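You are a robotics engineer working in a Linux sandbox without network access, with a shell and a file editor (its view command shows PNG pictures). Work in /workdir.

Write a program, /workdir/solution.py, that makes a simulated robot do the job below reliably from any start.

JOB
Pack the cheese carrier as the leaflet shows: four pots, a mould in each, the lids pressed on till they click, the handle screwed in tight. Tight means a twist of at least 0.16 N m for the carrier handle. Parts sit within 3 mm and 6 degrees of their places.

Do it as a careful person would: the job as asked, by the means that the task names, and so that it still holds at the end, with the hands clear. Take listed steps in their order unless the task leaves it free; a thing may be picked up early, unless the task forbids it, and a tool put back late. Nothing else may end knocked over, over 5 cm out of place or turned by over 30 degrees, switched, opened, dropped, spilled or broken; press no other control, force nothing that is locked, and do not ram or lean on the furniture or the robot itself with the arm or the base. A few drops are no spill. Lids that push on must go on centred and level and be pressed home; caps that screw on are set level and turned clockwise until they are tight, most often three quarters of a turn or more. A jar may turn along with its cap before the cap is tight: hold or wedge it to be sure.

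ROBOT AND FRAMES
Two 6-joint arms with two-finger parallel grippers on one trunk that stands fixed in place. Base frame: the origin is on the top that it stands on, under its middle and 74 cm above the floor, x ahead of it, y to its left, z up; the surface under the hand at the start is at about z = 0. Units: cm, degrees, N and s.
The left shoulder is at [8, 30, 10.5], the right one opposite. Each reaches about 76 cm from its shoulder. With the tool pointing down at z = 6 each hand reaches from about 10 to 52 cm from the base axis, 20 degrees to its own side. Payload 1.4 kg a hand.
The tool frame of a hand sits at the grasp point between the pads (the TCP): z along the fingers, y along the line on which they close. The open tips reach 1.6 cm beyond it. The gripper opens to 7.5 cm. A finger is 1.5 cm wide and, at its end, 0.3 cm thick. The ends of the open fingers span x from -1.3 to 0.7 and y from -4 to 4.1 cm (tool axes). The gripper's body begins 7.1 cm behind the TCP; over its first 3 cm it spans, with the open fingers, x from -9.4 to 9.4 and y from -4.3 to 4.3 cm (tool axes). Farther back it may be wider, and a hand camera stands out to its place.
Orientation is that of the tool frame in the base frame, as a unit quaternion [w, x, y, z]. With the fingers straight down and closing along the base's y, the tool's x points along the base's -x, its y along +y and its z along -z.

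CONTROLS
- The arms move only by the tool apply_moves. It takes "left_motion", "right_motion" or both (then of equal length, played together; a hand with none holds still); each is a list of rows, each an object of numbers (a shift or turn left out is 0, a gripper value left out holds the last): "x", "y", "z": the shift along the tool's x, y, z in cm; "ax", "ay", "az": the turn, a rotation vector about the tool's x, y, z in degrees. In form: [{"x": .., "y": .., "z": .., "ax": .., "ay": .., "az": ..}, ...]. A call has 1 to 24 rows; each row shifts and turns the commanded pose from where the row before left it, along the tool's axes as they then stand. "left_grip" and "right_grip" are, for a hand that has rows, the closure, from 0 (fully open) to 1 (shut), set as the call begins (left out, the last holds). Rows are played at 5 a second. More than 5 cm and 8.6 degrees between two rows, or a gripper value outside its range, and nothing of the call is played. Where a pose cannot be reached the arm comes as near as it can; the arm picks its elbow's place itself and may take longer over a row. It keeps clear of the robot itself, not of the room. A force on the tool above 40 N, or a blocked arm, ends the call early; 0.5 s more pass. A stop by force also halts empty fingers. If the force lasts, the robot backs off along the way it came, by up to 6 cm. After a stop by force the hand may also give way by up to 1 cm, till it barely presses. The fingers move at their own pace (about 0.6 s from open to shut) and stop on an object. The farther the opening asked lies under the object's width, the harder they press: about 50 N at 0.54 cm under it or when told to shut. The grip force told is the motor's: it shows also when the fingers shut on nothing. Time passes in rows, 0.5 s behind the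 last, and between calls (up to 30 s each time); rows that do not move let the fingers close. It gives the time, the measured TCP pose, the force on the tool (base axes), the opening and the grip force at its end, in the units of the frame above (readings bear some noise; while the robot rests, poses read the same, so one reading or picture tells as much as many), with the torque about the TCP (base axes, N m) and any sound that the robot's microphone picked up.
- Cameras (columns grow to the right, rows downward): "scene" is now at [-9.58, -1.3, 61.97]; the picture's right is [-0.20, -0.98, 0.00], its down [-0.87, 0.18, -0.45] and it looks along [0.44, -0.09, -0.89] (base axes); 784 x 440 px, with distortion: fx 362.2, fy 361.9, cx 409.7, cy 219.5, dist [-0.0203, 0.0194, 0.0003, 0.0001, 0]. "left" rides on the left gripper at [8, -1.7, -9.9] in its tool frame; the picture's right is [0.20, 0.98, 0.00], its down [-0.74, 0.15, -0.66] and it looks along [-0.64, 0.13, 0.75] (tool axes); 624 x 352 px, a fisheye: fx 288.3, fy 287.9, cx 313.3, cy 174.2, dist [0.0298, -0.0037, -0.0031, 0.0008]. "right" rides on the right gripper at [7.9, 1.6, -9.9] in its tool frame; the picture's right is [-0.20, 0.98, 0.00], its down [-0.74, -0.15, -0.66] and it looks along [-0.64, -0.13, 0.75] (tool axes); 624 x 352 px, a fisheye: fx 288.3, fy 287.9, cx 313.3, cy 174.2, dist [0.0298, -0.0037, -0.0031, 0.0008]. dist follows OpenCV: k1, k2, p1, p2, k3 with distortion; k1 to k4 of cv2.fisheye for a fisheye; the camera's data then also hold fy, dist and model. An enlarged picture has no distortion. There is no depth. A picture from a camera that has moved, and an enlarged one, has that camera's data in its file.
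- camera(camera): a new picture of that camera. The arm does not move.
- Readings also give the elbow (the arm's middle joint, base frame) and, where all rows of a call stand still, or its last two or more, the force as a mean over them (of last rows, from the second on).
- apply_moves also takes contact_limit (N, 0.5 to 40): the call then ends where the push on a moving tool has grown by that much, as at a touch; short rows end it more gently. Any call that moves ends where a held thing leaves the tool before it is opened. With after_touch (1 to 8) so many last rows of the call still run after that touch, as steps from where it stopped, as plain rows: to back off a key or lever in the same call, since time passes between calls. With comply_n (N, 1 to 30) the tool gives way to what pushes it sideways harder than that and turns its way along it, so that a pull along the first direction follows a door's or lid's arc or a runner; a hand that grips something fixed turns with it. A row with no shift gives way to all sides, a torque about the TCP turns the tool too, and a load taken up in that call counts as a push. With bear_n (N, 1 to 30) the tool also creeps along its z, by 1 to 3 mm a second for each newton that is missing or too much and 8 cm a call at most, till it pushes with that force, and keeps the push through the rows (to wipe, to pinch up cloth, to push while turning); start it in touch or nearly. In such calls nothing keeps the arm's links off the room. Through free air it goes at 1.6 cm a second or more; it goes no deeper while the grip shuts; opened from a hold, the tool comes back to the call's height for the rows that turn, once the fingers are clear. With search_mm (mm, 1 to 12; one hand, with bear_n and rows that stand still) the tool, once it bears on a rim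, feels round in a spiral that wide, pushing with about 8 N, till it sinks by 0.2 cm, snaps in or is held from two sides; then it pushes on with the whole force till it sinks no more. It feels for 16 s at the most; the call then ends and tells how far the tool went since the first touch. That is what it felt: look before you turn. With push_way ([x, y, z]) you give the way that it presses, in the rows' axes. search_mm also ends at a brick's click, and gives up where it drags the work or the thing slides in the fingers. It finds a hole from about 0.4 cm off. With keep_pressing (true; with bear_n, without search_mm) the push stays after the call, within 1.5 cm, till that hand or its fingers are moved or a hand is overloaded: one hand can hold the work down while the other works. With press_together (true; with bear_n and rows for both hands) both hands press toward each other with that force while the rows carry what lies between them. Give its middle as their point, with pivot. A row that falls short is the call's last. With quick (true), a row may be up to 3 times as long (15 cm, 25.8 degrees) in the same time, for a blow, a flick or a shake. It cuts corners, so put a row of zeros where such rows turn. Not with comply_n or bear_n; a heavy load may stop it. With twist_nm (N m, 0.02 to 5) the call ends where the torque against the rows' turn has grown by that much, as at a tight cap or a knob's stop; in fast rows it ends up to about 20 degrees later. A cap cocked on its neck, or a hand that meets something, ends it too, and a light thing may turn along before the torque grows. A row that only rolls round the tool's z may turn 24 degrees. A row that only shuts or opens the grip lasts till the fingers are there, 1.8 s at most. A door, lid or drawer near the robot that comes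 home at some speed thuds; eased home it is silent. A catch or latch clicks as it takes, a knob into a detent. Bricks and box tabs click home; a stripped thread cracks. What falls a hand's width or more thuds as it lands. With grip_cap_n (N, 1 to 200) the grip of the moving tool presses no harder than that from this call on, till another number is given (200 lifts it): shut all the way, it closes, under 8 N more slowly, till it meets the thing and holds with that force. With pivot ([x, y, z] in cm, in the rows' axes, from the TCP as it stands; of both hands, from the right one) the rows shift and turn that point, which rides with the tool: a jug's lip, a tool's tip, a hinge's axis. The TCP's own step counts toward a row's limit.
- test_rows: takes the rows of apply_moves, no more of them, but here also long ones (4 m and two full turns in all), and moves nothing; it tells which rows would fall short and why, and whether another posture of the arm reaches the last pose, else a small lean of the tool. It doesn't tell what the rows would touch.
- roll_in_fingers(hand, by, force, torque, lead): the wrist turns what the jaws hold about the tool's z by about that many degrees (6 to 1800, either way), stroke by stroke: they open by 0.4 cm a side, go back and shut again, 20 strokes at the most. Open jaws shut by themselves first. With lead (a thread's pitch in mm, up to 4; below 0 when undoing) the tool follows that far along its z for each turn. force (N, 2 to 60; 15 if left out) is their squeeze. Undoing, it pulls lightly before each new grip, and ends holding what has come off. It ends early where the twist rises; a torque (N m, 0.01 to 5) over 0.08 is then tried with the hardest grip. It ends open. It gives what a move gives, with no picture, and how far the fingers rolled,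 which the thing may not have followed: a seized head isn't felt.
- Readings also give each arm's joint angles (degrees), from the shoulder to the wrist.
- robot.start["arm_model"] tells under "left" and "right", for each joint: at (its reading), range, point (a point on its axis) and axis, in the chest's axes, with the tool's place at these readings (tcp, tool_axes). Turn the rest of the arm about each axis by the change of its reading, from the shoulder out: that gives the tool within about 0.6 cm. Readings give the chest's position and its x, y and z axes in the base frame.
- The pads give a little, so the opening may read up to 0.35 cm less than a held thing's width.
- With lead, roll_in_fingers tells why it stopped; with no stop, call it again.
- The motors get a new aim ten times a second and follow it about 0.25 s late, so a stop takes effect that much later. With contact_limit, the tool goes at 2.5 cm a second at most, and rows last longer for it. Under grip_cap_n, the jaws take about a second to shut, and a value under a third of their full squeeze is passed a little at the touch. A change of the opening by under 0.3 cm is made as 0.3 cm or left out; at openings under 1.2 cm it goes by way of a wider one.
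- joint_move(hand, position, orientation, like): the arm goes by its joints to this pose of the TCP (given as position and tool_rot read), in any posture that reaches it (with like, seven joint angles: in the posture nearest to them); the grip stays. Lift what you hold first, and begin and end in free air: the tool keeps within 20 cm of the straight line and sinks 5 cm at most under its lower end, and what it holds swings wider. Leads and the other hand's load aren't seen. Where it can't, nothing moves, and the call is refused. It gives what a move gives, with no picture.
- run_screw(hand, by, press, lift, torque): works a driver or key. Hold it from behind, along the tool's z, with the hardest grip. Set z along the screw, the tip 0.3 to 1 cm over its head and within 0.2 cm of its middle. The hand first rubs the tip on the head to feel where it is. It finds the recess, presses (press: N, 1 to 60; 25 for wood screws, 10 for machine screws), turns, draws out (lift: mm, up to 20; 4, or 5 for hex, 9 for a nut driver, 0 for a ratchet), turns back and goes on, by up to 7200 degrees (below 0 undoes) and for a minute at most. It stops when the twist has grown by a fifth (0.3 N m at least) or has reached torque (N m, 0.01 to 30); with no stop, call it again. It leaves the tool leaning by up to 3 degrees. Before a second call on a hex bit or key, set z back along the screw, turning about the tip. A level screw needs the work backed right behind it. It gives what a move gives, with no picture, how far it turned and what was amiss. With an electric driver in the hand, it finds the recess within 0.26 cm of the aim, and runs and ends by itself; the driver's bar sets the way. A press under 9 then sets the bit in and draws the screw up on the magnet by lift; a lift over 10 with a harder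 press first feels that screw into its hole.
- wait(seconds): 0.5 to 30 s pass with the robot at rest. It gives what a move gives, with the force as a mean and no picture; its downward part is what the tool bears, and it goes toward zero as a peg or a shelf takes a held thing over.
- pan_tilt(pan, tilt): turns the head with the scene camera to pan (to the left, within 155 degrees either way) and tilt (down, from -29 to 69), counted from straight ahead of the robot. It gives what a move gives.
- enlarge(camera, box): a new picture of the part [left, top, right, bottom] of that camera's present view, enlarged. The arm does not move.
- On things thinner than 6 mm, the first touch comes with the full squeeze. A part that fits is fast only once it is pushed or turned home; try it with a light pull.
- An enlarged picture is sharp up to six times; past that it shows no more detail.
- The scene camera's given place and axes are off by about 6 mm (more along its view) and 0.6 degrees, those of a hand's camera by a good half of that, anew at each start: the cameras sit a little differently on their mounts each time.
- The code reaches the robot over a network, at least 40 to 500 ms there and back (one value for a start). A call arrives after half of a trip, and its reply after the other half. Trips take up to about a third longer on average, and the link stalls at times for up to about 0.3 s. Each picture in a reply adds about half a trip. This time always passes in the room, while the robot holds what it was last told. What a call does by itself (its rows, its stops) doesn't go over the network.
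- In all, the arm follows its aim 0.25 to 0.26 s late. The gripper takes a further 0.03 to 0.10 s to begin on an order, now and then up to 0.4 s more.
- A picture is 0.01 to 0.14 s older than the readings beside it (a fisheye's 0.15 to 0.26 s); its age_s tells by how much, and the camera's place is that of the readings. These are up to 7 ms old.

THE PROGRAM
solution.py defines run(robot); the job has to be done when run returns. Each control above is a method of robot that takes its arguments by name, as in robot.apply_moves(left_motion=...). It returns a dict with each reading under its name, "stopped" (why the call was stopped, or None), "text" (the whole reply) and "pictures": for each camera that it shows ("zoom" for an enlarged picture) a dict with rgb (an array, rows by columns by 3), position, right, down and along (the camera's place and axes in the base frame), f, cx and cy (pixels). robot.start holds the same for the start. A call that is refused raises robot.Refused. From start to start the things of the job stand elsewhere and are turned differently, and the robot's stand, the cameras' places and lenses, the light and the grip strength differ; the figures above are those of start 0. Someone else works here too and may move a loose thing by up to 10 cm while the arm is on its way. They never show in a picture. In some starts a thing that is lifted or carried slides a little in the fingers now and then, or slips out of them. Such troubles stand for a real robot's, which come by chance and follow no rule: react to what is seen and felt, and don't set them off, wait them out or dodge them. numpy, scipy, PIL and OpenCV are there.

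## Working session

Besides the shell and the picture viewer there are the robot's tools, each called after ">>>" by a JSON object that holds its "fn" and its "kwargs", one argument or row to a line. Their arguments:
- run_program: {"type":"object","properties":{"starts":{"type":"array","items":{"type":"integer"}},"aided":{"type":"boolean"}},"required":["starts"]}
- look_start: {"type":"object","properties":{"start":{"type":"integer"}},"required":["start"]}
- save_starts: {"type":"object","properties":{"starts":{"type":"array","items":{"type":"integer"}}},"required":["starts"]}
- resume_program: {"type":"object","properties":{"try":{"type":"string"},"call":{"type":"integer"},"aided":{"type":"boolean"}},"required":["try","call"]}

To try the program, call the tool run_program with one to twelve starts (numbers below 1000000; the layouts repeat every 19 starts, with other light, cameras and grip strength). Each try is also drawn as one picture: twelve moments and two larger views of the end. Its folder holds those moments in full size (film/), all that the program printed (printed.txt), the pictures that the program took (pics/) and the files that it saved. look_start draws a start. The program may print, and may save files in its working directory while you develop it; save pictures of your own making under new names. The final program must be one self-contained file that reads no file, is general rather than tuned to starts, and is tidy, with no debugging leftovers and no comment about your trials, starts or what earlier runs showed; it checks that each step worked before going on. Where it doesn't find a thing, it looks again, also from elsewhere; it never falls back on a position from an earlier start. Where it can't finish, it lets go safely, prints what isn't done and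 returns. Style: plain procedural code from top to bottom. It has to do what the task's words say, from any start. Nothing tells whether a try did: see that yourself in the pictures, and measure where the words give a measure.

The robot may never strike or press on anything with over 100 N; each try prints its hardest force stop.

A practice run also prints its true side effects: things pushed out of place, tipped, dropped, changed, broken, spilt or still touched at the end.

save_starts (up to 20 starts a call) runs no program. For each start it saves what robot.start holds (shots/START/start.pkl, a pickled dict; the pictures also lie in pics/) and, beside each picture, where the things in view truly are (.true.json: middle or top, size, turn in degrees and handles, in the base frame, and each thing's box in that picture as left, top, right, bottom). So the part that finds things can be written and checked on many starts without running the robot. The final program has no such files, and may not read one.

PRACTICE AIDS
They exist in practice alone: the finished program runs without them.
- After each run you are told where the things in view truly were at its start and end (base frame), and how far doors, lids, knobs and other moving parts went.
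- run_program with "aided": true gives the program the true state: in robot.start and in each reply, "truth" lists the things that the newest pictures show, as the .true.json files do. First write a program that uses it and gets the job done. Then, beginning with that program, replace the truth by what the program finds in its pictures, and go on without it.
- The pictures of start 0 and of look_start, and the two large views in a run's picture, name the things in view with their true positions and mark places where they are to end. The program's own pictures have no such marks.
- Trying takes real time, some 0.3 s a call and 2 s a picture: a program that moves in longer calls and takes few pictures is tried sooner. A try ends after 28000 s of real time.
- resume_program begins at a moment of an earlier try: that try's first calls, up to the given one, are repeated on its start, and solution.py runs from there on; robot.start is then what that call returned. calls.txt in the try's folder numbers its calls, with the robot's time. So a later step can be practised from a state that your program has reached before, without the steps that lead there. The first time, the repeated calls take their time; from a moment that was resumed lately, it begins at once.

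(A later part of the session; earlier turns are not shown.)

```bash
cd /workdir/dev; ls -la; cat build.py; cat core.py
```

```text
total 120
drwxr-xr-x 2 agent agent  4096 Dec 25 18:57 .
drwxr-xr-x 7 agent agent  4096 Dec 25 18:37 ..
-rw-r--r-- 1 agent agent 12404 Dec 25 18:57 arm.py
-rw-r--r-- 1 agent agent   427 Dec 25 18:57 build.py
-rw-r--r-- 1 agent agent 14357 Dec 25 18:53 core.py
-rw-r--r-- 1 agent agent  2787 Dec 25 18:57 dbg.py
-rw-r--r-- 1 agent agent  3338 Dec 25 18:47 dims.py
-rw-r--r-- 1 agent agent  1191 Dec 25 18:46 dv.py
-rw-r--r-- 1 agent agent   812 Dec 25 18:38 g1.py
-rw-r--r-- 1 agent agent  1566 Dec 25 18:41 g2.py
-rw-r--r-- 1 agent agent   533 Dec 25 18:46 g3.py
-rw-r--r-- 1 agent agent  1608 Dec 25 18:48 g4.py
-rw-r--r-- 1 agent agent   851 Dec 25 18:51 g5.py
-rw-r--r-- 1 agent agent  1089 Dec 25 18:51 g6.py
-rw-r--r-- 1 agent agent  1433 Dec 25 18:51 g7.py
-rw-r--r-- 1 agent agent  1493 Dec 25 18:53 g8.py
-rw-r--r-- 1 agent agent 11170 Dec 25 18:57 job.py
-rw-r--r-- 1 agent agent  2053 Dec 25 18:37 kin.py
-rw-r--r-- 1 agent agent  2402 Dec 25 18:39 mv.py
-rw-r--r-- 1 agent agent   572 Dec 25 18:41 sheet.py
-rw-r--r-- 1 agent agent   582 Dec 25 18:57 t1.py
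-rw-r--r-- 1 agent agent  2425 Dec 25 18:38 vis.py
import sys,base64,re,os
os.chdir('/workdir/dev')
parts=[a for a in sys.argv[1:] if a.endswith('.py')] or ['job.py']
res=[a for a in sys.argv[1:] if a.endswith('.pkl')]
s=''.join(open(f).read() for f in ['core.py','dbg.py','arm.py']+parts)
r='None'
if res: r=repr((int(re.findall(r'state_(\d+)',res[0])[0]),base64.b64encode(open(res[0],'rb').read()).decode()))
s+=f'RESUME = {r}  #D\n'
open('/workdir/solution.py','w').write(s)
import cv2
import numpy as np
from scipy.ndimage import map_coordinates
from scipy.spatial import cKDTree
from scipy.spatial.transform import Rotation

UP = np.array([0.0, 0.0, 1.0])

# Outline of one open finger near its tip, in the tool frame.
FINGER_LINES = np.array([[(0.45, 4.07, 1.6), (0.6, 4.35, -0.72)], [(0.6, 4.35, -0.72), (0.7, 4.76, -2.5)],
                         [(-0.38, 3.75, 1.5), (-2.92, 3.75, -1.5)], [(0.45, 3.75, 1.6), (0.45, 4.07, 1.6)],
                         [(0.45, 3.75, 1.6), (-0.38, 3.75, 1.6)]])

# Turned shapes, in cm from their foot: sharp rims (height, radius) and walls (height, radius, height, radius).
SHAPES = {
    "pot": {"rims": [(5.0, 2.675), (5.0, 2.4), (0.3, 2.45)], "walls": [(0.3, 2.45, 5.0, 2.675)]},
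    "mould": {"rims": [(5.2, 2.675), (5.2, 2.37), (3.82, 2.675), (0.16, 2.07)],
              "walls": [(3.82, 2.675, 5.2, 2.675), (0.16, 2.07, 3.82, 2.27)]},
    "lid": {"rims": [(0.7, 2.65), (0.49, 2.75), (2.2, 0.79), (0.7, 0.77), (1.91, 0.93)],
            "walls": [(0.49, 2.75, 0.7, 2.65), (0.7, 0.77, 1.91, 0.77), (1.91, 0.93, 2.2, 0.79)]},
    "handle": {"rims": [(0.0, 1.39), (1.1, 1.39), (8.35, 1.46), (10.5, 1.24)],
               "walls": [(0.0, 1.39, 1.1, 1.39), (1.1, 1.39, 1.6, 0.6), (1.6, 0.6, 7.46, 0.6), (7.46, 0.7, 8.35, 1.46),
                         (8.35, 1.46, 10.35, 1.46), (10.35, 1.46, 10.5, 1.24)]},
    "socket": {"rims": [(1.6, 3.276), (1.6, 2.87), (0.0, 3.276)], "walls": [(0.0, 3.276, 1.6, 3.276)]},
    "boss": {"rims": [(1.6, 1.35), (0.0, 1.4), (2.8, 0.3)], "walls": [(0.0, 1.4, 1.6, 1.39), (1.6, 0.38, 2.75, 0.38)]},
    "fingers": {"rims": [], "walls": [], "lines": np.vstack([FINGER_LINES, FINGER_LINES * [1, -1, 1]])},
}
CORES = {"pot": [(0, 0, 1.5), (0, 0, 3.0), (1.5, 0, 4.3), (-1.5, 0, 4.3), (0, 1.5, 4.3), (0, -1.5, 4.3)],
         "mould": [(0, 0, 5.0), (1.3, 0, 4.8), (-1.3, 0, 4.8), (0, 1.3, 4.8), (0, -1.3, 4.8)],
         "lid": [(0, 0, 1.5), (1.9, 0, 0.6), (-1.9, 0, 0.6), (0, 1.9, 0.6), (0, -1.9, 0.6)],
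         "handle": [(0, 0, 9.4), (0.7, 0, 9.4), (-0.7, 0, 9.4), (0, 0.7, 9.4), (0, -0.7, 9.4)]}


def unit(v):
    return v / np.linalg.norm(v, axis=-1, keepdims=True)


def turn(vector):
    return Rotation.from_rotvec(np.asarray(vector, float), degrees=True).as_matrix()


def project(view, points):
    """Pixels of base-frame points in an enlarged (distortion-free) picture."""
    d = points - view["position"]
    depth = np.maximum(d @ view["along"], 0.5)
    return np.stack([view["cx"] + view["f"] * (d @ view["right"]) / depth,
                     view["cy"] + view["f"] * (d @ view["down"]) / depth], -1)


def find_edges(view):
    """Adds the picture's edge points, and per edge direction the distance to the nearest of them."""
    image = cv2.GaussianBlur(np.sqrt(view["rgb"].astype(np.float32) + 12.0) * 20.0, (0, 0), 1.1)
    gx, gy = cv2.Sobel(image, cv2.CV_32F, 1, 0), cv2.Sobel(image, cv2.CV_32F, 0, 1)
    xx, yy, xy = (gx * gx).mean(2), (gy * gy).mean(2), (gx * gy).mean(2)
    angle = 0.5 * np.arctan2(2 * xy, xx - yy)
    strength = np.sqrt(0.5 * (xx + yy + np.hypot(xx - yy, 2 * xy)))
    low = max(9.0, 2.2 * float(np.median(strength)))
    crest = cv2.Canny((8 * strength * np.cos(angle)).astype(np.int16), (8 * strength * np.sin(angle)).astype(np.int16),
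                      8 * low, 16 * low, L2gradient=True)
    v, u = np.nonzero(crest)
    a = angle[v, u]
    before, after = (map_coordinates(strength, [v + s * np.sin(a), u + s * np.cos(a)], order=1, mode="nearest")
                     for s in (-1, 1))
    shift = np.clip(0.5 * (after - before) / np.maximum(2 * strength[v, u] - before - after, 1e-3), -0.7, 0.7)
    view["edges"] = np.c_[u + shift * np.cos(a), v + shift * np.sin(a)]
    view["tree"] = cKDTree(np.c_[view["edges"], 6 * np.cos(2 * a), 6 * np.sin(2 * a)])
    view["gaps"] = np.empty((8,) + crest.shape, np.float32)
    for k in range(8):
        alike = np.cos(2 * a - k * np.pi / 4) > 0.75
        blank = np.ones(crest.shape, np.uint8)
        blank[v[alike], u[alike]] = 0
        view["gaps"][k] = cv2.distanceTransform(blank, cv2.DIST_L2, 3)
    view.setdefault("clear", np.ones(crest.shape, bool))
    r, g, b = cv2.split(cv2.GaussianBlur(view["rgb"].astype(np.float32), (0, 0), 1.5) + 2.0)
    view["tints"] = {"pot": (r > 1.45 * g) & (r > 1.5 * b), "lid": (b > 1.35 * g) & (b > 1.55 * r),
                     "handle": (r > 1.1 * g) & (r < 2.3 * g) & (g > 1.15 * b),
                     "mould": (np.minimum(r, b) > 0.72 * np.maximum(r, b)) & (g > 70)}


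def thing(parts, place, axes=None):
    """A rigid group of shapes: parts are (shape name, foot in the group's own frame)."""
    if isinstance(parts, str):
        parts = [(parts, np.zeros(3))]
    return {"parts": parts, "p": np.array(place, float), "R": np.eye(3) if axes is None else axes}


def hidden(points, eye, item, margin):
    """Which points the item's walls, grown by the margin, hide from the eye."""
    out = np.zeros(len(points), bool)
    start, way = (eye - item["p"]) @ item["R"], (points - eye) @ item["R"]
    rise = np.where(np.abs(way[:, 2]) < 1e-6, 1e-6, way[:, 2])
    for name, foot in item["parts"]:
        o = start - foot
        for z0, r0, z1, r1 in SHAPES[name]["walls"]:
            flare = (r1 - r0) / (z1 - z0)
            radius, growth = r0 + margin + flare * (o[2] - z0), flare * rise
            a = way[:, 0] ** 2 + way[:, 1] ** 2 - growth ** 2
            b = way[:, :2] @ o[:2] - radius * growth
            low, high = (z0 - margin - o[2]) / rise, (z1 + margin - o[2]) / rise
            enter, leave = np.maximum(np.minimum(low, high), 0), np.minimum(np.maximum(low, high), 1)
            t = np.stack([enter, leave, np.clip(-b / np.maximum(a, 1e-9), enter, leave)])
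            out |= (enter < leave) & ((a * t * t + 2 * b * t).min(0) + o[:2] @ o[:2] < radius ** 2)
    return out


def outline(view, item, others=(), spacing=0.3):
    """The item's edges that the view should show: points and their directions, in the item's frame."""
    eye = (view["position"] - item["p"]) @ item["R"]
    points, ways = [], []
    for name, foot in item["parts"]:
        for height, radius in SHAPES[name]["rims"]:
            a = np.linspace(0, 2 * np.pi, int(2 * np.pi * radius / spacing) + 1, endpoint=False)
            points.append(foot + np.c_[radius * np.cos(a), radius * np.sin(a), np.full(len(a), height)])
            ways.append(np.c_[-np.sin(a), np.cos(a), 0 * a])
        for a, b in np.array(SHAPES[name].get("lines", ())):
            share = np.linspace(0, 1, 2 * int(np.linalg.norm(b - a) / spacing * 2) + 3)[1::2]
            points.append(foot + a + np.outer(share, b - a))
            ways.append(np.tile(unit(b - a), (len(share), 1)))
        o = eye - foot
        for z0, r0, z1, r1 in SHAPES[name]["walls"]:
            flare, z = (r1 - r0) / (z1 - z0), np.arange(z0 + spacing / 2, z1 - 0.1, spacing)
            cosine = (r0 + flare * (o[2] - z0)) / max(np.hypot(o[0], o[1]), 1e-6)
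            for side in (-1, 1) if abs(cosine) < 0.95 else ():
                a = np.arctan2(o[1], o[0]) + side * np.arccos(cosine)
                way = np.array([flare * np.cos(a), flare * np.sin(a), 1.0])
                points.append(foot + [r0 * np.cos(a), r0 * np.sin(a), z0] + np.outer(z - z0, way))
                ways.append(np.tile(unit(way), (len(z), 1)))
    points, ways = np.vstack(points), np.vstack(ways)
    world = points @ item["R"].T + item["p"]
    keep = ~hidden(world, view["position"], item, -0.04)
    for other in others:
        keep &= ~hidden(world, view["position"], other, 0.12)
    return points[keep], ways[keep]


def in_view(view, pixels):
    """Rounded pixel indices, and which of them lie in the picture and clear of the fingers."""
    rows, columns = view["clear"].shape
    u, v = np.rint(pixels[..., 0]).astype(int), np.rint(pixels[..., 1]).astype(int)
    inside = (u > 1) & (u < columns - 2) & (v > 1) & (v < rows - 2)
    u, v = np.clip(u, 0, columns - 1), np.clip(v, 0, rows - 1)
    return u, v, inside & view["clear"][v, u]


def edge_normals(view, world, ways):
    pixels = project(view, world)
    step = project(view, world + 0.02 * ways) - pixels
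    return pixels, np.arctan2(step[..., 0], -step[..., 1])


def match(view, item, points, ways, shifts, reach):
    """For each shift of the item, the share of its outline that lies within reach (pixels) of like edges."""
    world = points @ item["R"].T + item["p"]
    _, angle = edge_normals(view, world, ways @ item["R"].T)
    u, v, seen = in_view(view, project(view, world + shifts[:, None]))
    gap = view["gaps"][np.rint(angle * 8 / np.pi).astype(int) % 8, v, u]
    return (np.maximum(0, 1 - gap / reach) * seen).sum(1) / np.maximum(seen.sum(1), 0.5 * len(points) + 1)


def refine(view, item, others=(), slack=(1.0, 1.0, 1.0, 4.0, 4.0, 4.0), reaches=(5, 4, 3, 2.2, 1.6, 1.2, 1.2)):
    """Fits the item's pose to the edges; slack is how far it may be off (cm along, degrees about x, y, z)."""
    item = dict(item)
    moved, stiffness = np.zeros(6), np.diag(4.0 / np.square(slack))
    for k, reach in enumerate(reaches):
        if k in (0, 3):
            points, ways = outline(view, item, others)
            if len(points) < 8:
                return dict(item, fit=0.0, count=0)
        world = points @ item["R"].T + item["p"]
        centre = world.mean(0)
        pixels, angle = edge_normals(view, world, ways @ item["R"].T)
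        normal = np.c_[np.cos(angle), np.sin(angle)]
        seen = in_view(view, pixels)[2]
        distance, nearest = view["tree"].query(np.c_[pixels, 6 * np.cos(2 * angle), 6 * np.sin(2 * angle)])
        error = ((view["edges"][nearest] - pixels) * normal).sum(1)
        weight = seen * (distance < 2 * reach + 2.5) / (1 + (error / reach) ** 2) ** 2
        slope = np.stack([((project(view, world + 0.01 * e) - pixels) * normal).sum(1) * 100 for e in np.eye(3)], 1)
        jacobian = np.c_[slope, np.radians(np.cross(world - centre, slope))]
        step = np.linalg.solve(jacobian.T @ (jacobian * weight[:, None]) + stiffness,
                               jacobian.T @ (weight * error) - stiffness @ moved)
        moved += step
        item["p"] = centre + step[:3] + turn(step[3:]) @ (item["p"] - centre)
        item["R"] = turn(step[3:]) @ item["R"]
    item["count"] = int(seen.sum())
    item["fit"] = float((seen * (distance < 4) / (1 + (error / 1.5) ** 4)).sum() / max(seen.sum(), 0.4 * len(points)))
    return item


def locate(view, item, others=(), spread=1.5, slack=(1.0, 1.0, 1.0, 4.0, 4.0, 4.0), tries=6):
    """Searches a cube of half-width spread round the item's pose and refines the best few matches."""
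    points, ways = outline(view, item, others, 0.45)
    if len(points) < 8:
        return dict(item, fit=0.0, count=0)
    sight = unit(points.mean(0) @ item["R"].T + item["p"] - view["position"])
    across = unit(np.cross(sight, view["down"]))
    flat, deep = np.linspace(-spread, spread, 25), np.linspace(-spread, spread, 9)
    shifts = np.stack(np.meshgrid(flat, flat, deep), -1).reshape(-1, 3) @ [across, np.cross(sight, across), sight]
    scale = view["f"] / ((item["p"] - view["position"]) @ view["along"])
    score = match(view, item, points, ways, shifts, max(3.0, scale * spread / 10))
    found = []
    for _ in range(tries):
        best = shifts[score.argmax()]
        found.append(refine(view, dict(item, p=item["p"] + best), others, slack))
        apart = shifts - best
        score[np.linalg.norm(apart - 0.75 * np.outer(apart @ sight, sight), axis=1) < 0.14 * spread] = -1
    return max(found, key=lambda candidate: candidate["fit"])


def tinted(view, item, shifts):
    """For each shift of the item, whether the picture has the item's colour there."""
    name = item["parts"][0][0]
    if name not in CORES:
        return np.ones(len(shifts), bool)
    u, v, seen = in_view(view, project(view, np.array(CORES[name]) @ item["R"].T + item["p"] + shifts[:, None]))
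    return (view["tints"][name][v, u] & seen).sum(1) >= np.maximum(0.6 * seen.sum(1), 2)


def scan(view, postures, region, step=0.4, slack=(1.0, 1.0, 0.3, 1.0, 1.0, 5.0), tries=14, others=()):
    """Slides each posture of a thing over a region (x0, x1, y0, y1) of the table; gives the fits, best first."""
    tile = np.arange(-5.0, 5.0, step)
    shifts = np.stack(np.meshgrid(tile, tile, [0.0]), -1).reshape(-1, 3)
    peaks = []
    for x in np.arange(region[0] + 5, region[1] + 5, 10.0):
        for y in np.arange(region[2] + 5, region[3] + 5, 10.0):
            for posture in postures:
                probe = dict(posture, p=posture["p"] + [x, y, 0])
                likely = shifts[tinted(view, probe, shifts)]
                depth = (probe["p"] - view["position"]) @ view["along"]
                if len(likely) and depth > 5:
                    points, ways = outline(view, probe, others, 0.6)
                    score = match(view, probe, points, ways, likely, max(3.0, view["f"] * step / depth))
                    while len(points) > 8 and score.max() > 0.3:
                        best = likely[score.argmax()]
                        peaks.append((score.max(), dict(probe, p=probe["p"] + best)))
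                        score[np.linalg.norm(likely - best, axis=1) < 4] = 0
    chosen = []
    for _, item in sorted(peaks, key=lambda peak: -peak[0]):
        if len(chosen) < tries and all(np.linalg.norm(middle(item) - middle(c)) > 1.5 for c in chosen):
            chosen.append(item)
    found = []
    for item in sorted((refine(view, c, others, slack) for c in chosen), key=lambda c: -c["fit"]):
        if tinted(view, item, np.zeros((1, 3)))[0] and all(np.linalg.norm(middle(item) - middle(c)) > 4 for c in found):
            found.append(item)
    return found


def middle(item):
    return item["p"] + item["R"][:, 2] * HEIGHTS.get(item["parts"][0][0], 0) / 2


HEIGHTS = {"pot": 5.0, "mould": 5.2, "lid": 2.2, "handle": 10.5}
SOCKETS = [np.array([x, y, 1.0]) for x, y in ((4.5, 4.5), (4.5, -4.5), (-4.5, 4.5), (-4.5, -4.5))]
CARRIER = [("socket", foot) for foot in SOCKETS] + [("boss", np.array([0.0, 0.0, 1.0]))]


def lying(name, heading, height):
    """The thing on its side with its middle over the origin and its top toward the heading."""
    axes = turn([0, 0, heading]) @ turn([0, 90, 0])
    return thing(name, height * UP - axes[:, 2] * HEIGHTS[name] / 2, axes)
```

```bash
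cd /workdir/dev; cat dbg.py; cat arm.py
```

```text
import pickle, time, os  #D
np.set_printoptions(precision=2, suppress=True, linewidth=200)  #D
DBG = {"n": 0, "t": time.time(), "pic": 0}  #D
def dbg(*a):  #D
    print("   ", *[round(x, 2) if isinstance(x, float) else x for x in a])  #D
def dbg_call(name, args, r):  #D
    DBG["n"] += 1  #D
    known = ("stopped", "text", "clock", "pictures", "truth", "chest position", "chest axes", "head pan, tilt", "taken")  #D
    extra = {k: v for k, v in r.items() if k not in known and not k.startswith(("left_", "right_")) and "joints allow" not in k}  #D
    if name in ("enlarge", "pan_tilt"):  #D
        return  #D
    hand = args.get("hand") or ("left" if "left_motion" in args else "right")  #D
    opts = {k: (len(v) if k.endswith("motion") else np.round(v, 2) if not isinstance(v, str) else v) for k, v in args.items()}  #D
    print(f"#{DBG['n']} t={r.get('clock')} w={time.time()-DBG['t']:.0f}", name if name != "apply_moves" else "", " ".join(f"{k}={v}" for k, v in opts.items()), "->", r.get(hand + "_position"), "F", r.get(hand + "_contact_force"), "T", r.get(hand + "_torque"), "w", r.get(hand + "_grip_width"), r.get(hand + "_gripper_force"), ("STOP " + str(r["stopped"])) if r["stopped"] else "", extra or "")  #D
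def dbg_show(tag, view, items, others=()):  #D
    im = view["rgb"].copy()  #D
    cols = [(255, 255, 0), (255, 0, 255), (0, 255, 255), (0, 255, 0)]  #D
    for i, it in enumerate(items):  #D
        P, _ = outline(view, it, [o for o in list(items) + list(others) if o is not it])  #D
        u, v, seen = in_view(view, project(view, P @ it["R"].T + it["p"]))  #D
        for a, b in zip(u[seen], v[seen]): im[b:b + 2, a:a + 2] = cols[i % 4]  #D
    cv2.putText(im, " ".join(f"{it.get('fit', 0):.2f}" for it in items), (5, im.shape[0] - 8), 0, 0.6, (0, 255, 0), 2)  #D
    cv2.imwrite(f"v{DBG['n']:03d}_{tag}.jpg", im[:, :, ::-1], [1, 85])  #D
    with open(f"v{DBG['n']:03d}_{tag}.pkl", "wb") as f:  #D
        pickle.dump({"view": {k: view[k] for k in ("position", "right", "down", "along", "f", "cx", "cy")}, "png": cv2.imencode(".png", view["rgb"])[1], "clear": np.packbits(view["clear"]), "items": items, "others": list(others)}, f)  #D
    print(f"    v{DBG['n']}", tag, "; ".join(f"{it['p']} {it['R'][:, 2]} fit {it.get('fit', 0):.2f}/{it.get('count', 0)}" for it in items[:6]))  #D
def dbg_save(tag):  #D
    keep = {k: v for k, v in state.items() if k not in ("robot", "reading")}  #D
    keep["head"] = {k: v for k, v in keep["head"].items() if k != "rgb"}  #D
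    pickle.dump(keep, open(f"state_{DBG['n']}.pkl", "wb"))  #D
    print("SAVED", tag, DBG["n"])  #D
def dbg_load():  #D
    if RESUME is None: return False  #D
    import base64  #D
    state.update(pickle.loads(base64.b64decode(RESUME[1]))); DBG["n"] = RESUME[0]  #D
    return True  #D


# ---------------------------------------------------------------- arms

state = {}
SIDE = {"left": 1, "right": -1}
JOINTS = (0, 1, 3, 4, 5, 6)
OPEN = 7.5
# One finger as balls (x, y from its pad, z, radius) and as slices (z, front x, back x, thickness).
FINGER_BALLS = np.array([(0.05, 0.15, 1.3, 0.35), (-0.3, 0.25, 0.0, 0.55), (-1.0, 0.4, -2.0, 1.0), (-0.3, 1.0, -4.7, 1.2),
                         (-4.2, 0.8, -5.0, 1.2), (-8.0, 0.8, -7.0, 1.4)])
FINGER_SLICES = ((1.7, 0.5, -0.45, 0.35), (-0.7, 0.65, -2.3, 0.65), (-6.3, 1.0, -7.0, 2.3))


class Trouble(Exception):
    """A step did not work out and may be tried again."""


def call(name, **arguments):
    reply = getattr(state["robot"], name)(**arguments)
    if "clock" in reply:
        state["reading"] = reply
    dbg_call(name, arguments, reply)  #D
    return reply


def reading(hand, name):
    return np.array(state["reading"][hand + "_" + name], float)


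def read_axes(hand):
    return Rotation.from_quat(np.roll(reading(hand, "tool_rot"), -1)).as_matrix()


def pose(hand):
    """The TCP's place, and the tool's axes corrected by what its camera has shown of the true upright."""
    return reading(hand, "position"), read_axes(hand) @ state[hand]["skew"]


def leaning(heading, lean):
    """Tool axes with the fingers closing level, pointing down and by lean degrees toward the heading."""
    return turn([0, 0, heading]) @ turn([0, -lean, 0]) @ np.diag([-1.0, 1.0, -1.0])


def heading_of(axes):
    return np.degrees(np.arctan2(-axes[0, 1], axes[1, 1]))


def between(a, b):
    """The shortest turn that takes direction a to direction b."""
    return Rotation.align_vectors([b], [a])[0].as_matrix()


def arm_foot(hand):
    return np.array(state["model"][hand]["point"][0][:2]) + state["chest"][:2]


def bearing(hand, place):
    d = place[:2] - arm_foot(hand)
    return np.degrees(np.arctan2(d[1], d[0]))


def around(hand, outward, distance, height):
    a = np.radians(SIDE[hand] * outward)
    return np.append(arm_foot(hand) + distance * np.array([np.cos(a), np.sin(a)]), height)


def joint_room(hand, place, axes):
    """Degrees left to the nearest joint limit, or to a stretched elbow, at this pose; negative if out of reach."""
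    model = state["model"][hand]
    points = np.array(model["point"])[JOINTS,] + state["chest"]
    axles, rest = np.array(model["axis"])[JOINTS,], np.array(model["at"])[JOINTS,]
    limits = np.array(model["range"])[JOINTS,]
    limits[2, 0] = 40.0
    axes = axes @ state[hand]["skew"].T
    swing = bearing(hand, place)
    roll = (heading_of(axes) - swing + 180) % 360 - 180
    angles = np.array([swing * axles[0, 2], 15.0, 90.0, 50.0, 90.0, np.clip(roll, -110, 110) * SIDE[hand]])
    for _ in range(25):
        spin, shift, lines = np.eye(3), np.zeros(3), []
        for point, axle, angle in zip(points, axles, angles - rest):
            lines.append((spin @ point + shift, spin @ axle))
            step = turn(axle * angle)
            spin, shift = spin @ step, shift + spin @ (point - step @ point)
        tcp = spin @ (model["tcp"] + state["chest"]) + shift
        off = Rotation.from_matrix(axes @ np.array(model["tool_axes"]) @ spin.T).as_rotvec()
        error = np.append(place - tcp, 20 * off)
        if np.linalg.norm(error) < 0.1:
            return float(np.minimum(angles - limits[:, 0], limits[:, 1] - angles).min())
        jacobian = np.array([np.append(np.cross(axle, tcp - point), 20 * axle) for point, axle in lines]).T
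        step = np.degrees(np.linalg.solve(jacobian.T @ jacobian + 0.5 * np.eye(6), jacobian.T @ error))
        angles += step * min(1.0, 30 / np.abs(step).max())
    return -90.0


def move(hand, *poses, pace=3.0, swing=8.0, rest=0, **options):
    """Moves the TCP straight through the poses, at most pace cm and swing degrees a row, then rests some rows."""
    place, axes, rows = reading(hand, "position"), read_axes(hand), []
    for goal, goal_axes in poses:
        way = goal - place
        spin = Rotation.from_matrix(axes.T @ goal_axes @ state[hand]["skew"].T).as_rotvec(degrees=True)
        count = int(max(1, np.ceil(np.linalg.norm(way) / pace), np.ceil(np.linalg.norm(spin) / swing)))
        for _ in range(count):
            rows.append(dict(zip(("x", "y", "z", "ax", "ay", "az"), np.append(way @ axes, spin) / count)))
            axes = axes @ turn(spin / count)
        place = goal
    rows = [{key: float(value) for key, value in row.items()} for row in rows] + [{"z": 0.0}] * rest
    for first in range(0, len(rows), 24):
        reply = call("apply_moves", **{hand + "_motion": rows[first:first + 24]}, **options)
        if reply["stopped"]:
            break
    return reply


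def settle(hand, place, axes, within=0.08, tries=3):
    """Takes out what friction left of the last move."""
    for _ in range(tries):
        now, now_axes = pose(hand)
        if np.linalg.norm(now - place) < within and Rotation.from_matrix(now_axes.T @ axes).magnitude() < 0.02:
            return
        move(hand, (place, axes))


def set_jaws(hand, width, force=200):
    closure = {hand + "_grip": float(np.clip(1 - width / OPEN, 0, 1))}
    call("apply_moves", **{hand + "_motion": [{"z": 0.0}]}, **closure, grip_cap_n=force)


def in_hand(hand, item):
    """The item's pose in the tool frame."""
    place, axes = pose(hand)
    return dict(item, p=(item["p"] - place) @ axes, R=axes.T @ item["R"])


def at_tool(item, place, axes):
    """The base-frame pose of an item given in the tool frame."""
    return dict(item, p=place + axes @ item["p"], R=axes @ item["R"])


def obstacles(skip=None):
    """What stands on the table, as upright posts (x, y, radius, top)."""
    posts = [(*arm_foot(hand), 5.5, 16.0) for hand in SIDE] + [(*state["chest"][:2], 6.0, 60.0)]
    items = [item for items in state["loose"].values() for item in items] + [packed()]
    for item in items:
        if skip is None or np.linalg.norm(middle(item) - middle(skip)) > 3:
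            for name, foot in item["parts"]:
                for z0, r0, z1, r1 in SHAPES[name]["walls"]:
                    for z in (z0, z1) if item["R"][2, 2] < 0.9 else (z1,):
                        x, y, top = item["p"] + item["R"] @ (foot + z * UP)
                        posts.append((x, y, max(r0, r1), top + max(r0, r1) * np.hypot(*item["R"][:2, 2])))
    return np.array(posts)


def clearance(hand, place, axes, width, posts):
    """The least gap between the posts and the fingers, the hand's camera or what the hand holds."""
    finger = FINGER_BALLS + [0, width / 2, 0, 0]
    balls = [finger, finger * [1, -1, 1, 1], [(8.3, -1.7 * SIDE[hand], -10.3, 1.9)]]
    held = state[hand]["held"]
    if held:
        a = np.linspace(0, 2 * np.pi, 8, endpoint=False)
        for height, radius in SHAPES[held["parts"][0][0]]["rims"]:
            rim = np.c_[radius * np.cos(a), radius * np.sin(a), 0 * a + height]
            balls.append(np.c_[rim @ held["R"].T + held["p"], 0 * a + 0.2])
    balls = np.vstack(balls)
    centres = balls[:, :3] @ axes.T + place
    beside = np.linalg.norm(centres[:, None, :2] - posts[:, :2], axis=2) - posts[:, 2]
    above = centres[:, 2:] - posts[:, 3]
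    gaps = np.hypot(np.maximum(beside, 0), np.maximum(above, 0)) + np.minimum(np.maximum(beside, above), 0)
    return float((gaps.min(1) - balls[:, 3]).min())


def blend(start, end, share):
    spin = Rotation.from_matrix(start[1].T @ end[1]).as_rotvec(degrees=True)
    return start[0] + share * (end[0] - start[0]), start[1] @ turn(share * spin)


def travel(hand, place, axes, **options):
    """Goes to a pose up, across and down, just high enough to clear what stands between."""
    start, width, posts = pose(hand), float(reading(hand, "grip_width")), obstacles()
    posts = posts[posts[:, 3] < 15]
    first, last = bearing(hand, start[0]), bearing(hand, place)
    rolls = [(heading_of(a) - b + 180) % 360 - 180 for a, b in ((start[1], first), (axes, last))]
    leans = [turn([0, 0, -heading_of(a)]) @ a for a in (start[1], axes)]
    nearest = min(np.linalg.norm(p[:2] - arm_foot(hand)) for p in (start[0], place))
    route = []
    for share in np.linspace(0, 1, 9):
        spot, lean = blend((start[0], leans[0]), (place, leans[1]), share)
        out = spot[:2] - arm_foot(hand)
        spot[:2] = arm_foot(hand) + unit(out) * max(np.linalg.norm(out), min(nearest, 24.0))
        route.append((spot, turn([0, 0, first + share * (last - first) + np.interp(share, (0, 1), rolls)]) @ lean))
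    for height in np.arange(min(start[0][2], place[2]), 22.0, 0.7):
        lifted = [(np.append(spot[:2], max(height, spot[2])), a) for spot, a in route]
        checks = [blend(a, b, share) for a, b in zip(lifted, lifted[1:]) for share in (0.33, 0.67, 1.0)]
        if min(clearance(hand, *check, width, posts) for check in checks) > 1.3:
            break
    far = np.linalg.norm(place[:2] - start[0][:2]) > 24 or abs(rolls[1] - rolls[0]) > 60
    stops = lifted[::1 if far else 2]
    reply = move(hand, *([stops[0]] * 2 if stops[0][0][2] > start[0][2] + 0.3 else []), *stops[1:], (place, axes),
                 pace=4.0, **options)
    if reply["stopped"]:
        raise Trouble("the move was cut short: " + str(reply["stopped"]))


def park(hand, outward=30, distance=21):
    place = around(hand, outward, distance, 16.0)
    travel(hand, place, leaning(bearing(hand, place), 10))


# ---------------------------------------------------------------- cameras

def survey(target, half_width):
    """An enlarged picture by the head camera that covers half_width cm to each side of the target."""
    sight = np.asarray(target, float) - state["head"]["position"]
    pan = np.degrees(np.arctan2(sight[1], sight[0]))
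    tilt = np.degrees(np.arctan2(-sight[2], np.hypot(sight[0], sight[1])))
    call("pan_tilt", pan=float(pan), tilt=float(min(tilt, 68.0)))
    head = state["head"]
    half = min(head["f"] * half_width / np.linalg.norm(sight), 360.0)
    box = [head["cx"] - half, head["cy"] - 0.56 * half, head["cx"] + half, head["cy"] + 0.56 * half]
    view = dict(call("enlarge", camera="scene", box=[int(edge) for edge in box])["pictures"]["zoom"])
    find_edges(view)
    return view


def look(hand, box=(150, 0, 470, 200)):
    """An enlarged picture by a hand's camera, placed by the corrected tool pose, with the fingers masked."""
    view = dict(call("enlarge", camera=hand, box=list(box))["pictures"]["zoom"])
    find_edges(view)
    arm, width = state[hand], float(reading(hand, "grip_width"))
    place, axes = pose(hand)
    view["position"] = (view["position"] - place) @ read_axes(hand)
    for key in ("right", "down", "along"):
        view[key] = view[key] @ read_axes(hand)
    dbg("mount", view["position"], view["along"])  #D
    if width > OPEN - 0.1 and len(arm["mounts"]) < 5:
        tips = locate(view, thing("fingers", np.zeros(3)), spread=1.1, slack=(0.4, 0.4, 0.4, 0.2, 0.2, 0.2), tries=10)
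        dbg("tips", tips["p"], tips["fit"])  #D
        if tips["fit"] > 0.55:
            arm["mounts"].append(tips["p"])
    if arm["mounts"]:
        view["position"] = view["position"] - np.median(arm["mounts"], axis=0)
    covered = np.zeros(view["clear"].shape, np.uint8)
    for side in (-1, 1):
        slices = [[(x, side * (width / 2 + y), z) for x in (front, back) for y in (0, thick)]
                  for z, front, back, thick in FINGER_SLICES]
        for near, far in zip(slices, slices[1:]):
            cv2.fillConvexPoly(covered, cv2.convexHull(project(view, np.array(near + far)).astype(np.int32)), 1)
    view["clear"] = cv2.dilate(covered, np.ones((9, 9), np.uint8)) == 0
    view["position"] = place + axes @ view["position"]
    for key in ("right", "down", "along"):
        view[key] = axes @ view[key]
    return view


def level(hand, view, upright):
    """Corrects the hand's tilt, and its picture's, so that a thing known to stand upright does; gives that thing."""
    place, axes = pose(hand)
    fix = between(upright["R"][:, 2], UP)
    state[hand]["skew"] = state[hand]["skew"] @ axes.T @ fix @ axes
    view["position"] = place + fix @ (view["position"] - place)
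    for key in ("right", "down", "along"):
        view[key] = fix @ view[key]
    dbg("level", Rotation.from_matrix(fix).as_rotvec(degrees=True), "skew", Rotation.from_matrix(state[hand]["skew"]).as_rotvec(degrees=True))  #D
    return dict(upright, p=place + fix @ (upright["p"] - place), R=fix @ upright["R"])
```

```bash
cd /workdir/dev; cat job.py; cat sheet.py; ls ../runs
```

```text
# ---------------------------------------------------------------- pots, moulds and lids

# Per part: its hand, the height at which it is gripped and the spot of the pad that goes there, the width it has
# there, the opening to come with, the squeeze, its foot's height in the carrier and how deep it goes into its seat.
PARTS = {
    "pot": dict(hand="left", grip=4.0, pad=(0.0, 0, 0.3), width=5.35, opening=6.8, force=20, seat=0.0, depth=1.6),
    "mould": dict(hand="right", grip=4.65, pad=(0.05, 0, 0.95), width=5.35, opening=6.8, force=20, seat=1.18, depth=3.82),
    "lid": dict(hand="right", grip=1.9, pad=(0.05, 0, 0.9), width=1.85, opening=3.6, force=30, seat=5.89, depth=0.49),
}
BELOW = {"pot": "socket", "mould": "pot", "lid": "mould"}


def packed(carrier=None):
    """The carrier with all that has been put into it."""
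    inside = [(name, SOCKETS[k] + PARTS[name]["seat"] * UP) for name, k in state["placed"]]
    return dict(carrier or state["carrier"], parts=CARRIER + inside)


def seat_of(carrier, name, socket):
    return carrier["p"] + carrier["R"] @ (SOCKETS[socket] + PARTS[name]["seat"] * UP)


def find_carrier():
    known = state["carrier"]
    centre = known["p"] if known else np.array([30.0, 0.0, 0.0])
    reach = 15 if known else 35
    base = np.degrees(np.arctan2(known["R"][1, 0], known["R"][0, 0])) if known else 0
    postures = [packed(thing(CARRIER, np.zeros(3), turn([0, 0, base + a]))) for a in range(-42, 45, 6)]
    view = survey(centre, reach + 6)
    found = scan(view, postures, (centre[0] - 15, centre[0] + 15, centre[1] - reach, centre[1] + reach), 0.5, tries=5)
    dbg_show("carrier", view, found[:1])  #D
    if not found or found[0]["fit"] < 0.5:
        raise Trouble("the carrier is not to be seen")
    heading = np.degrees(np.arctan2(found[0]["R"][1, 0], found[0]["R"][0, 0]))
    sight = found[0]["p"] - view["position"]
    state["carrier"] = thing(CARRIER, view["position"] - sight * view["position"][2] / sight[2], turn([0, 0, heading]))
    for hand in SIDE:
        state[hand]["carrier"] = state["carrier"]


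def find_loose(names):
    """Looks over one side of the table with the head camera and notes the loose parts that it shows."""
    side = SIDE[PARTS[names[0]]["hand"]]
    centre = state["carrier"]["p"] * [0, 1, 0] + [31, 24 * side, 0]
    view = survey(centre, 32)
    region = (8, 48, centre[1] - 30, centre[1] + 30)
    for name in names:
        left = 4 - sum(kind == name for kind, _ in state["placed"])
        seen = [item for item in scan(view, [thing(name, 0.5 * UP)], region, others=[packed()])
                if np.abs((item["p"] - state["carrier"]["p"]) @ state["carrier"]["R"]).max() > 9]
        dbg_show("loose_" + name, view, seen)  #D
        seen = [thing(name, item["p"]) for item in seen if item["fit"] > 0.62][:left]
        unseen = [old for old in state["loose"][name] if all(np.linalg.norm(old["p"] - new["p"]) > 4 for new in seen)]
        state["loose"][name] = (seen + unseen)[:left]


def grasp_pose(item, heading, lean, above=0.0):
    part, axes = PARTS[item["parts"][0][0]], leaning(heading, lean)
    return item["p"] + (part["grip"] + above) * UP - axes @ part["pad"], axes


def choose_heading(hand, item, lean, heights, posts):
    """The heading for gripping the item there that leaves most room, and whether the arm reaches it."""
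    name, options = item["parts"][0][0], []
    for roll in (0, 15, -15, 30, -30, 45, -45, 60, -60):
        heading = bearing(hand, item["p"]) + roll
        gap = clearance(hand, *grasp_pose(item, heading, lean), PARTS[name]["opening"], posts)
        options.append((min(gap, 1.6) - abs(roll) / 100, heading))
    for _, heading in sorted(options, reverse=True):
        if all(joint_room(hand, *grasp_pose(item, heading, lean, above)) > 7 for above in heights):
            return heading
    return None


def plan(hand, item, socket):
    """The least lean, and the two headings, with which the hand both takes the item and sets it in the socket."""
    name = item["parts"][0][0]
    target = thing(name, seat_of(state[hand]["carrier"], name, socket))
    for lean in range(15, 55, 5):
        onto = choose_heading(hand, target, lean, (0.0, PARTS[name]["depth"] + 3.0), obstacles()[:3])
        take = onto is not None and choose_heading(hand, item, lean, (0.0, 8.0), obstacles(item))
        if onto is not None and take is not None:
            return lean, take, onto
    raise Trouble("the " + name + " or its place is out of reach")


def sight(hand, item, spread):
    """Finds a standing part in the hand's own picture."""
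    view = look(hand)
    found = locate(view, item, spread=spread)
    dbg_show("sight", view, [found])  #D
    if found["fit"] < 0.55 or not tinted(view, found, np.zeros((1, 3)))[0]:
        raise Trouble("the " + item["parts"][0][0] + " is not where it was seen")
    return level(hand, view, found)


def take(hand, item, heading, lean):
    name = item["parts"][0][0]
    part = PARTS[name]
    clear = HEIGHTS[name] - part["grip"] + 1.7 - part["pad"][2]
    travel(hand, *grasp_pose(item, heading, lean, clear + 2.5), rest=1, **{hand + "_grip": 0.0})
    item = sight(hand, item, 2.2)
    hover = grasp_pose(item, heading, lean, clear + 0.6)
    move(hand, hover, rest=1, **{hand + "_grip": 1 - part["opening"] / OPEN})
    item = sight(hand, item, 0.8)
    grasp = grasp_pose(item, heading, lean)
    if move(hand, grasp_pose(item, heading, lean, clear), grasp, pace=1.0, contact_limit=14)["stopped"]:
        move(hand, hover)
        raise Trouble("the fingers met something on the way down")
    settle(hand, *grasp, within=0.12, tries=2)
    held = in_hand(hand, item)
    dbg("grasp error", pose(hand)[0] - grasp[0], held["p"])  #D
    set_jaws(hand, 0, part["force"])
    if abs(reading(hand, "grip_width") - part["width"] + 0.15) > 0.55:
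        set_jaws(hand, part["opening"])
        move(hand, hover)
        raise Trouble("the fingers did not close on the " + name)
    state[hand]["held"] = held
    state["loose"][name] = [other for other in state["loose"][name] if np.linalg.norm(other["p"] - item["p"]) > 4]


def sight_seat(hand, name, socket, spread):
    """Finds the held part and its seat in one picture; gives the seat's foot and updates the held pose."""
    view = look(hand)
    held = locate(view, at_tool(state[hand]["held"], *pose(hand)), spread=0.8, slack=(1, 1, 1, 6, 6, 6))
    state[hand]["held"] = in_hand(hand, held)
    carrier = locate(view, packed(state[hand]["carrier"]), [held], spread=spread, slack=(1, 1, 1, 3, 3, 3))
    dbg_show("seat", view, [held, carrier])  #D
    if held["fit"] < 0.5 or carrier["fit"] < 0.4:
        raise Trouble("the held part or the carrier is not where it should be")
    carrier = state[hand]["carrier"] = level(hand, view, carrier)
    held = at_tool(state[hand]["held"], *pose(hand))
    if name == "pot":
        return seat_of(carrier, name, socket)
    below = thing(BELOW[name], seat_of(carrier, BELOW[name], socket))
    rest = dict(carrier, parts=[p for p in carrier["parts"] if p[0] != BELOW[name] or
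                                np.linalg.norm(p[1][:2] - SOCKETS[socket][:2]) > 1])
    rest["parts"] = [p for p in rest["parts"] if p[0] != "pot" or name != "lid" or
                     np.linalg.norm(p[1][:2] - SOCKETS[socket][:2]) > 1]
    found = locate(view, below, [held, rest], spread=0.4, slack=(0.3, 0.3, 0.08, 0.5, 0.5, 0.5))
    dbg_show("below", view, [found], [held, rest])  #D
    dbg("below off", found["p"] - below["p"])  #D
    if found["fit"] > 0.45:
        below = found
    return below["p"] + (PARTS[name]["seat"] - PARTS[BELOW[name]]["seat"]) * UP


def holding_at(hand, foot, axes=None):
    """The tool pose, nearest to the given axes, that holds the part upright with its foot at this place."""
    held = state[hand]["held"]
    axes = pose(hand)[1] if axes is None else axes
    axes = between(axes @ held["R"][:, 2], UP) @ axes
    return foot - axes @ held["p"], axes


def insert(hand, name, socket, heading, lean):
    part = PARTS[name]
    seat = seat_of(state[hand]["carrier"], name, socket)
    travel(hand, *holding_at(hand, seat + (part["depth"] + 2.2) * UP, leaning(heading, lean)), rest=1)
    seat = sight_seat(hand, name, socket, 2.0)
    for _ in range(3):
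        hover = holding_at(hand, seat + (part["depth"] + 0.7) * UP)
        move(hand, hover, pace=1.5)
        settle(hand, *hover)
        seat = sight_seat(hand, name, socket, 0.6)
        held = at_tool(state[hand]["held"], *pose(hand))
        dbg("hover error", held["p"] - seat - (part["depth"] + 0.7) * UP, held["R"][:2, 2] * 57.3)  #D
        if np.linalg.norm((held["p"] - seat)[:2]) < 0.25:
            break
    mouth = holding_at(hand, seat + (part["depth"] + 0.25) * UP)
    move(hand, mouth)
    settle(hand, *mouth, within=0.06)
    goal = holding_at(hand, seat - 0.1 * UP, mouth[1])
    dbg("mouth error", pose(hand)[0] - mouth[0])  #D
    move(hand, goal, pace=0.6, contact_limit=12)
    dbg("seat error", pose(hand)[0] - goal[0])  #D
    if name == "lid":
        down = -read_axes(hand)[2]
        for force in (12, 22):
            call("apply_moves", **{hand + "_motion": [{"z": 0.0}] * 6}, bear_n=force, push_way=[float(v) for v in down])
            dbg("press error", pose(hand)[0] - goal[0])  #D
    set_jaws(hand, part["opening"])
    state[hand]["held"] = None
    place, axes = pose(hand)
    move(hand, (place + 3.5 * UP, axes), pace=1.5, rest=1)
    view = look(hand)
    carrier = level(hand, view, locate(view, packed(state[hand]["carrier"]), [thing(name, seat)], spread=0.8))
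    found = locate(view, thing(name, seat_of(carrier, name, socket)), [packed(carrier)], spread=0.8)
    dbg_show("check", view, [found, carrier])  #D
    dbg("CHECK", name, found["p"] - seat_of(carrier, name, socket), found["R"][:2, 2] * 57.3)  #D
    state["placed"].append((name, socket))


def pack(name):
    hand = PARTS[name]["hand"]
    far_first = sorted(range(4), key=lambda k: -np.linalg.norm(seat_of(state["carrier"], name, k)[:2] - arm_foot(hand)))
    for socket in far_first:
        find_loose(["pot"] if name == "pot" else ["mould", "lid"] if name == "mould" else ["lid"])
        if not state["loose"][name]:
            park(hand)
            find_loose([name])
        item = min(state["loose"][name], key=lambda c: np.linalg.norm(c["p"] - state["carrier"]["p"]))
        lean, take_heading, onto_heading = plan(hand, item, socket)
        dbg("PLAN", name, socket, item["p"], lean, take_heading, onto_heading)  #D
        take(hand, item, take_heading, lean)
        insert(hand, name, socket, onto_heading, lean)
        dbg_save(name + str(socket))  #D


def run(robot):
    start = robot.start
    state.update(robot=robot, reading=start, carrier=None, placed=[], loose={"pot": [], "mould": [], "lid": []})
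    if not dbg_load():  #D
        state.update(model=start["arm_model"], chest=np.array(start["chest position"]), head=start["pictures"]["scene"])
        for hand in SIDE:
            state[hand] = {"skew": np.eye(3), "mounts": [], "held": None}
        find_carrier()
    pack("pot")
    park("left")
    pack("mould")
    pack("lid")
    park("right")
import sys,cv2,numpy as np,os
out=sys.argv[1]; cols=int(sys.argv[2]); W=int(sys.argv[3]); fs=sys.argv[4:]
ims=[]
for f in fs:
    im=cv2.imread(f); s=W/im.shape[1]; im=cv2.resize(im,None,fx=s,fy=s,interpolation=cv2.INTER_AREA)[:, :W]
    cv2.putText(im,os.path.basename(f)[:-4],(4,16),0,0.5,(0,255,255),1); ims.append(im)
rows=[]
for k in range(0,len(ims),cols):
    H=max(i.shape[0] for i in ims[k:k+cols]); r=np.zeros((H,W*cols,3),np.uint8)
    for j,i in enumerate(ims[k:k+cols]): r[:i.shape[0],j*W:j*W+i.shape[1]]=i
    rows.append(r)
cv2.imwrite(out,np.vstack(rows))
002_start2
003_start16
004_start16
005_start7
```

```bash
cd /workdir/dev; python build.py
```

```text
(no output)
```

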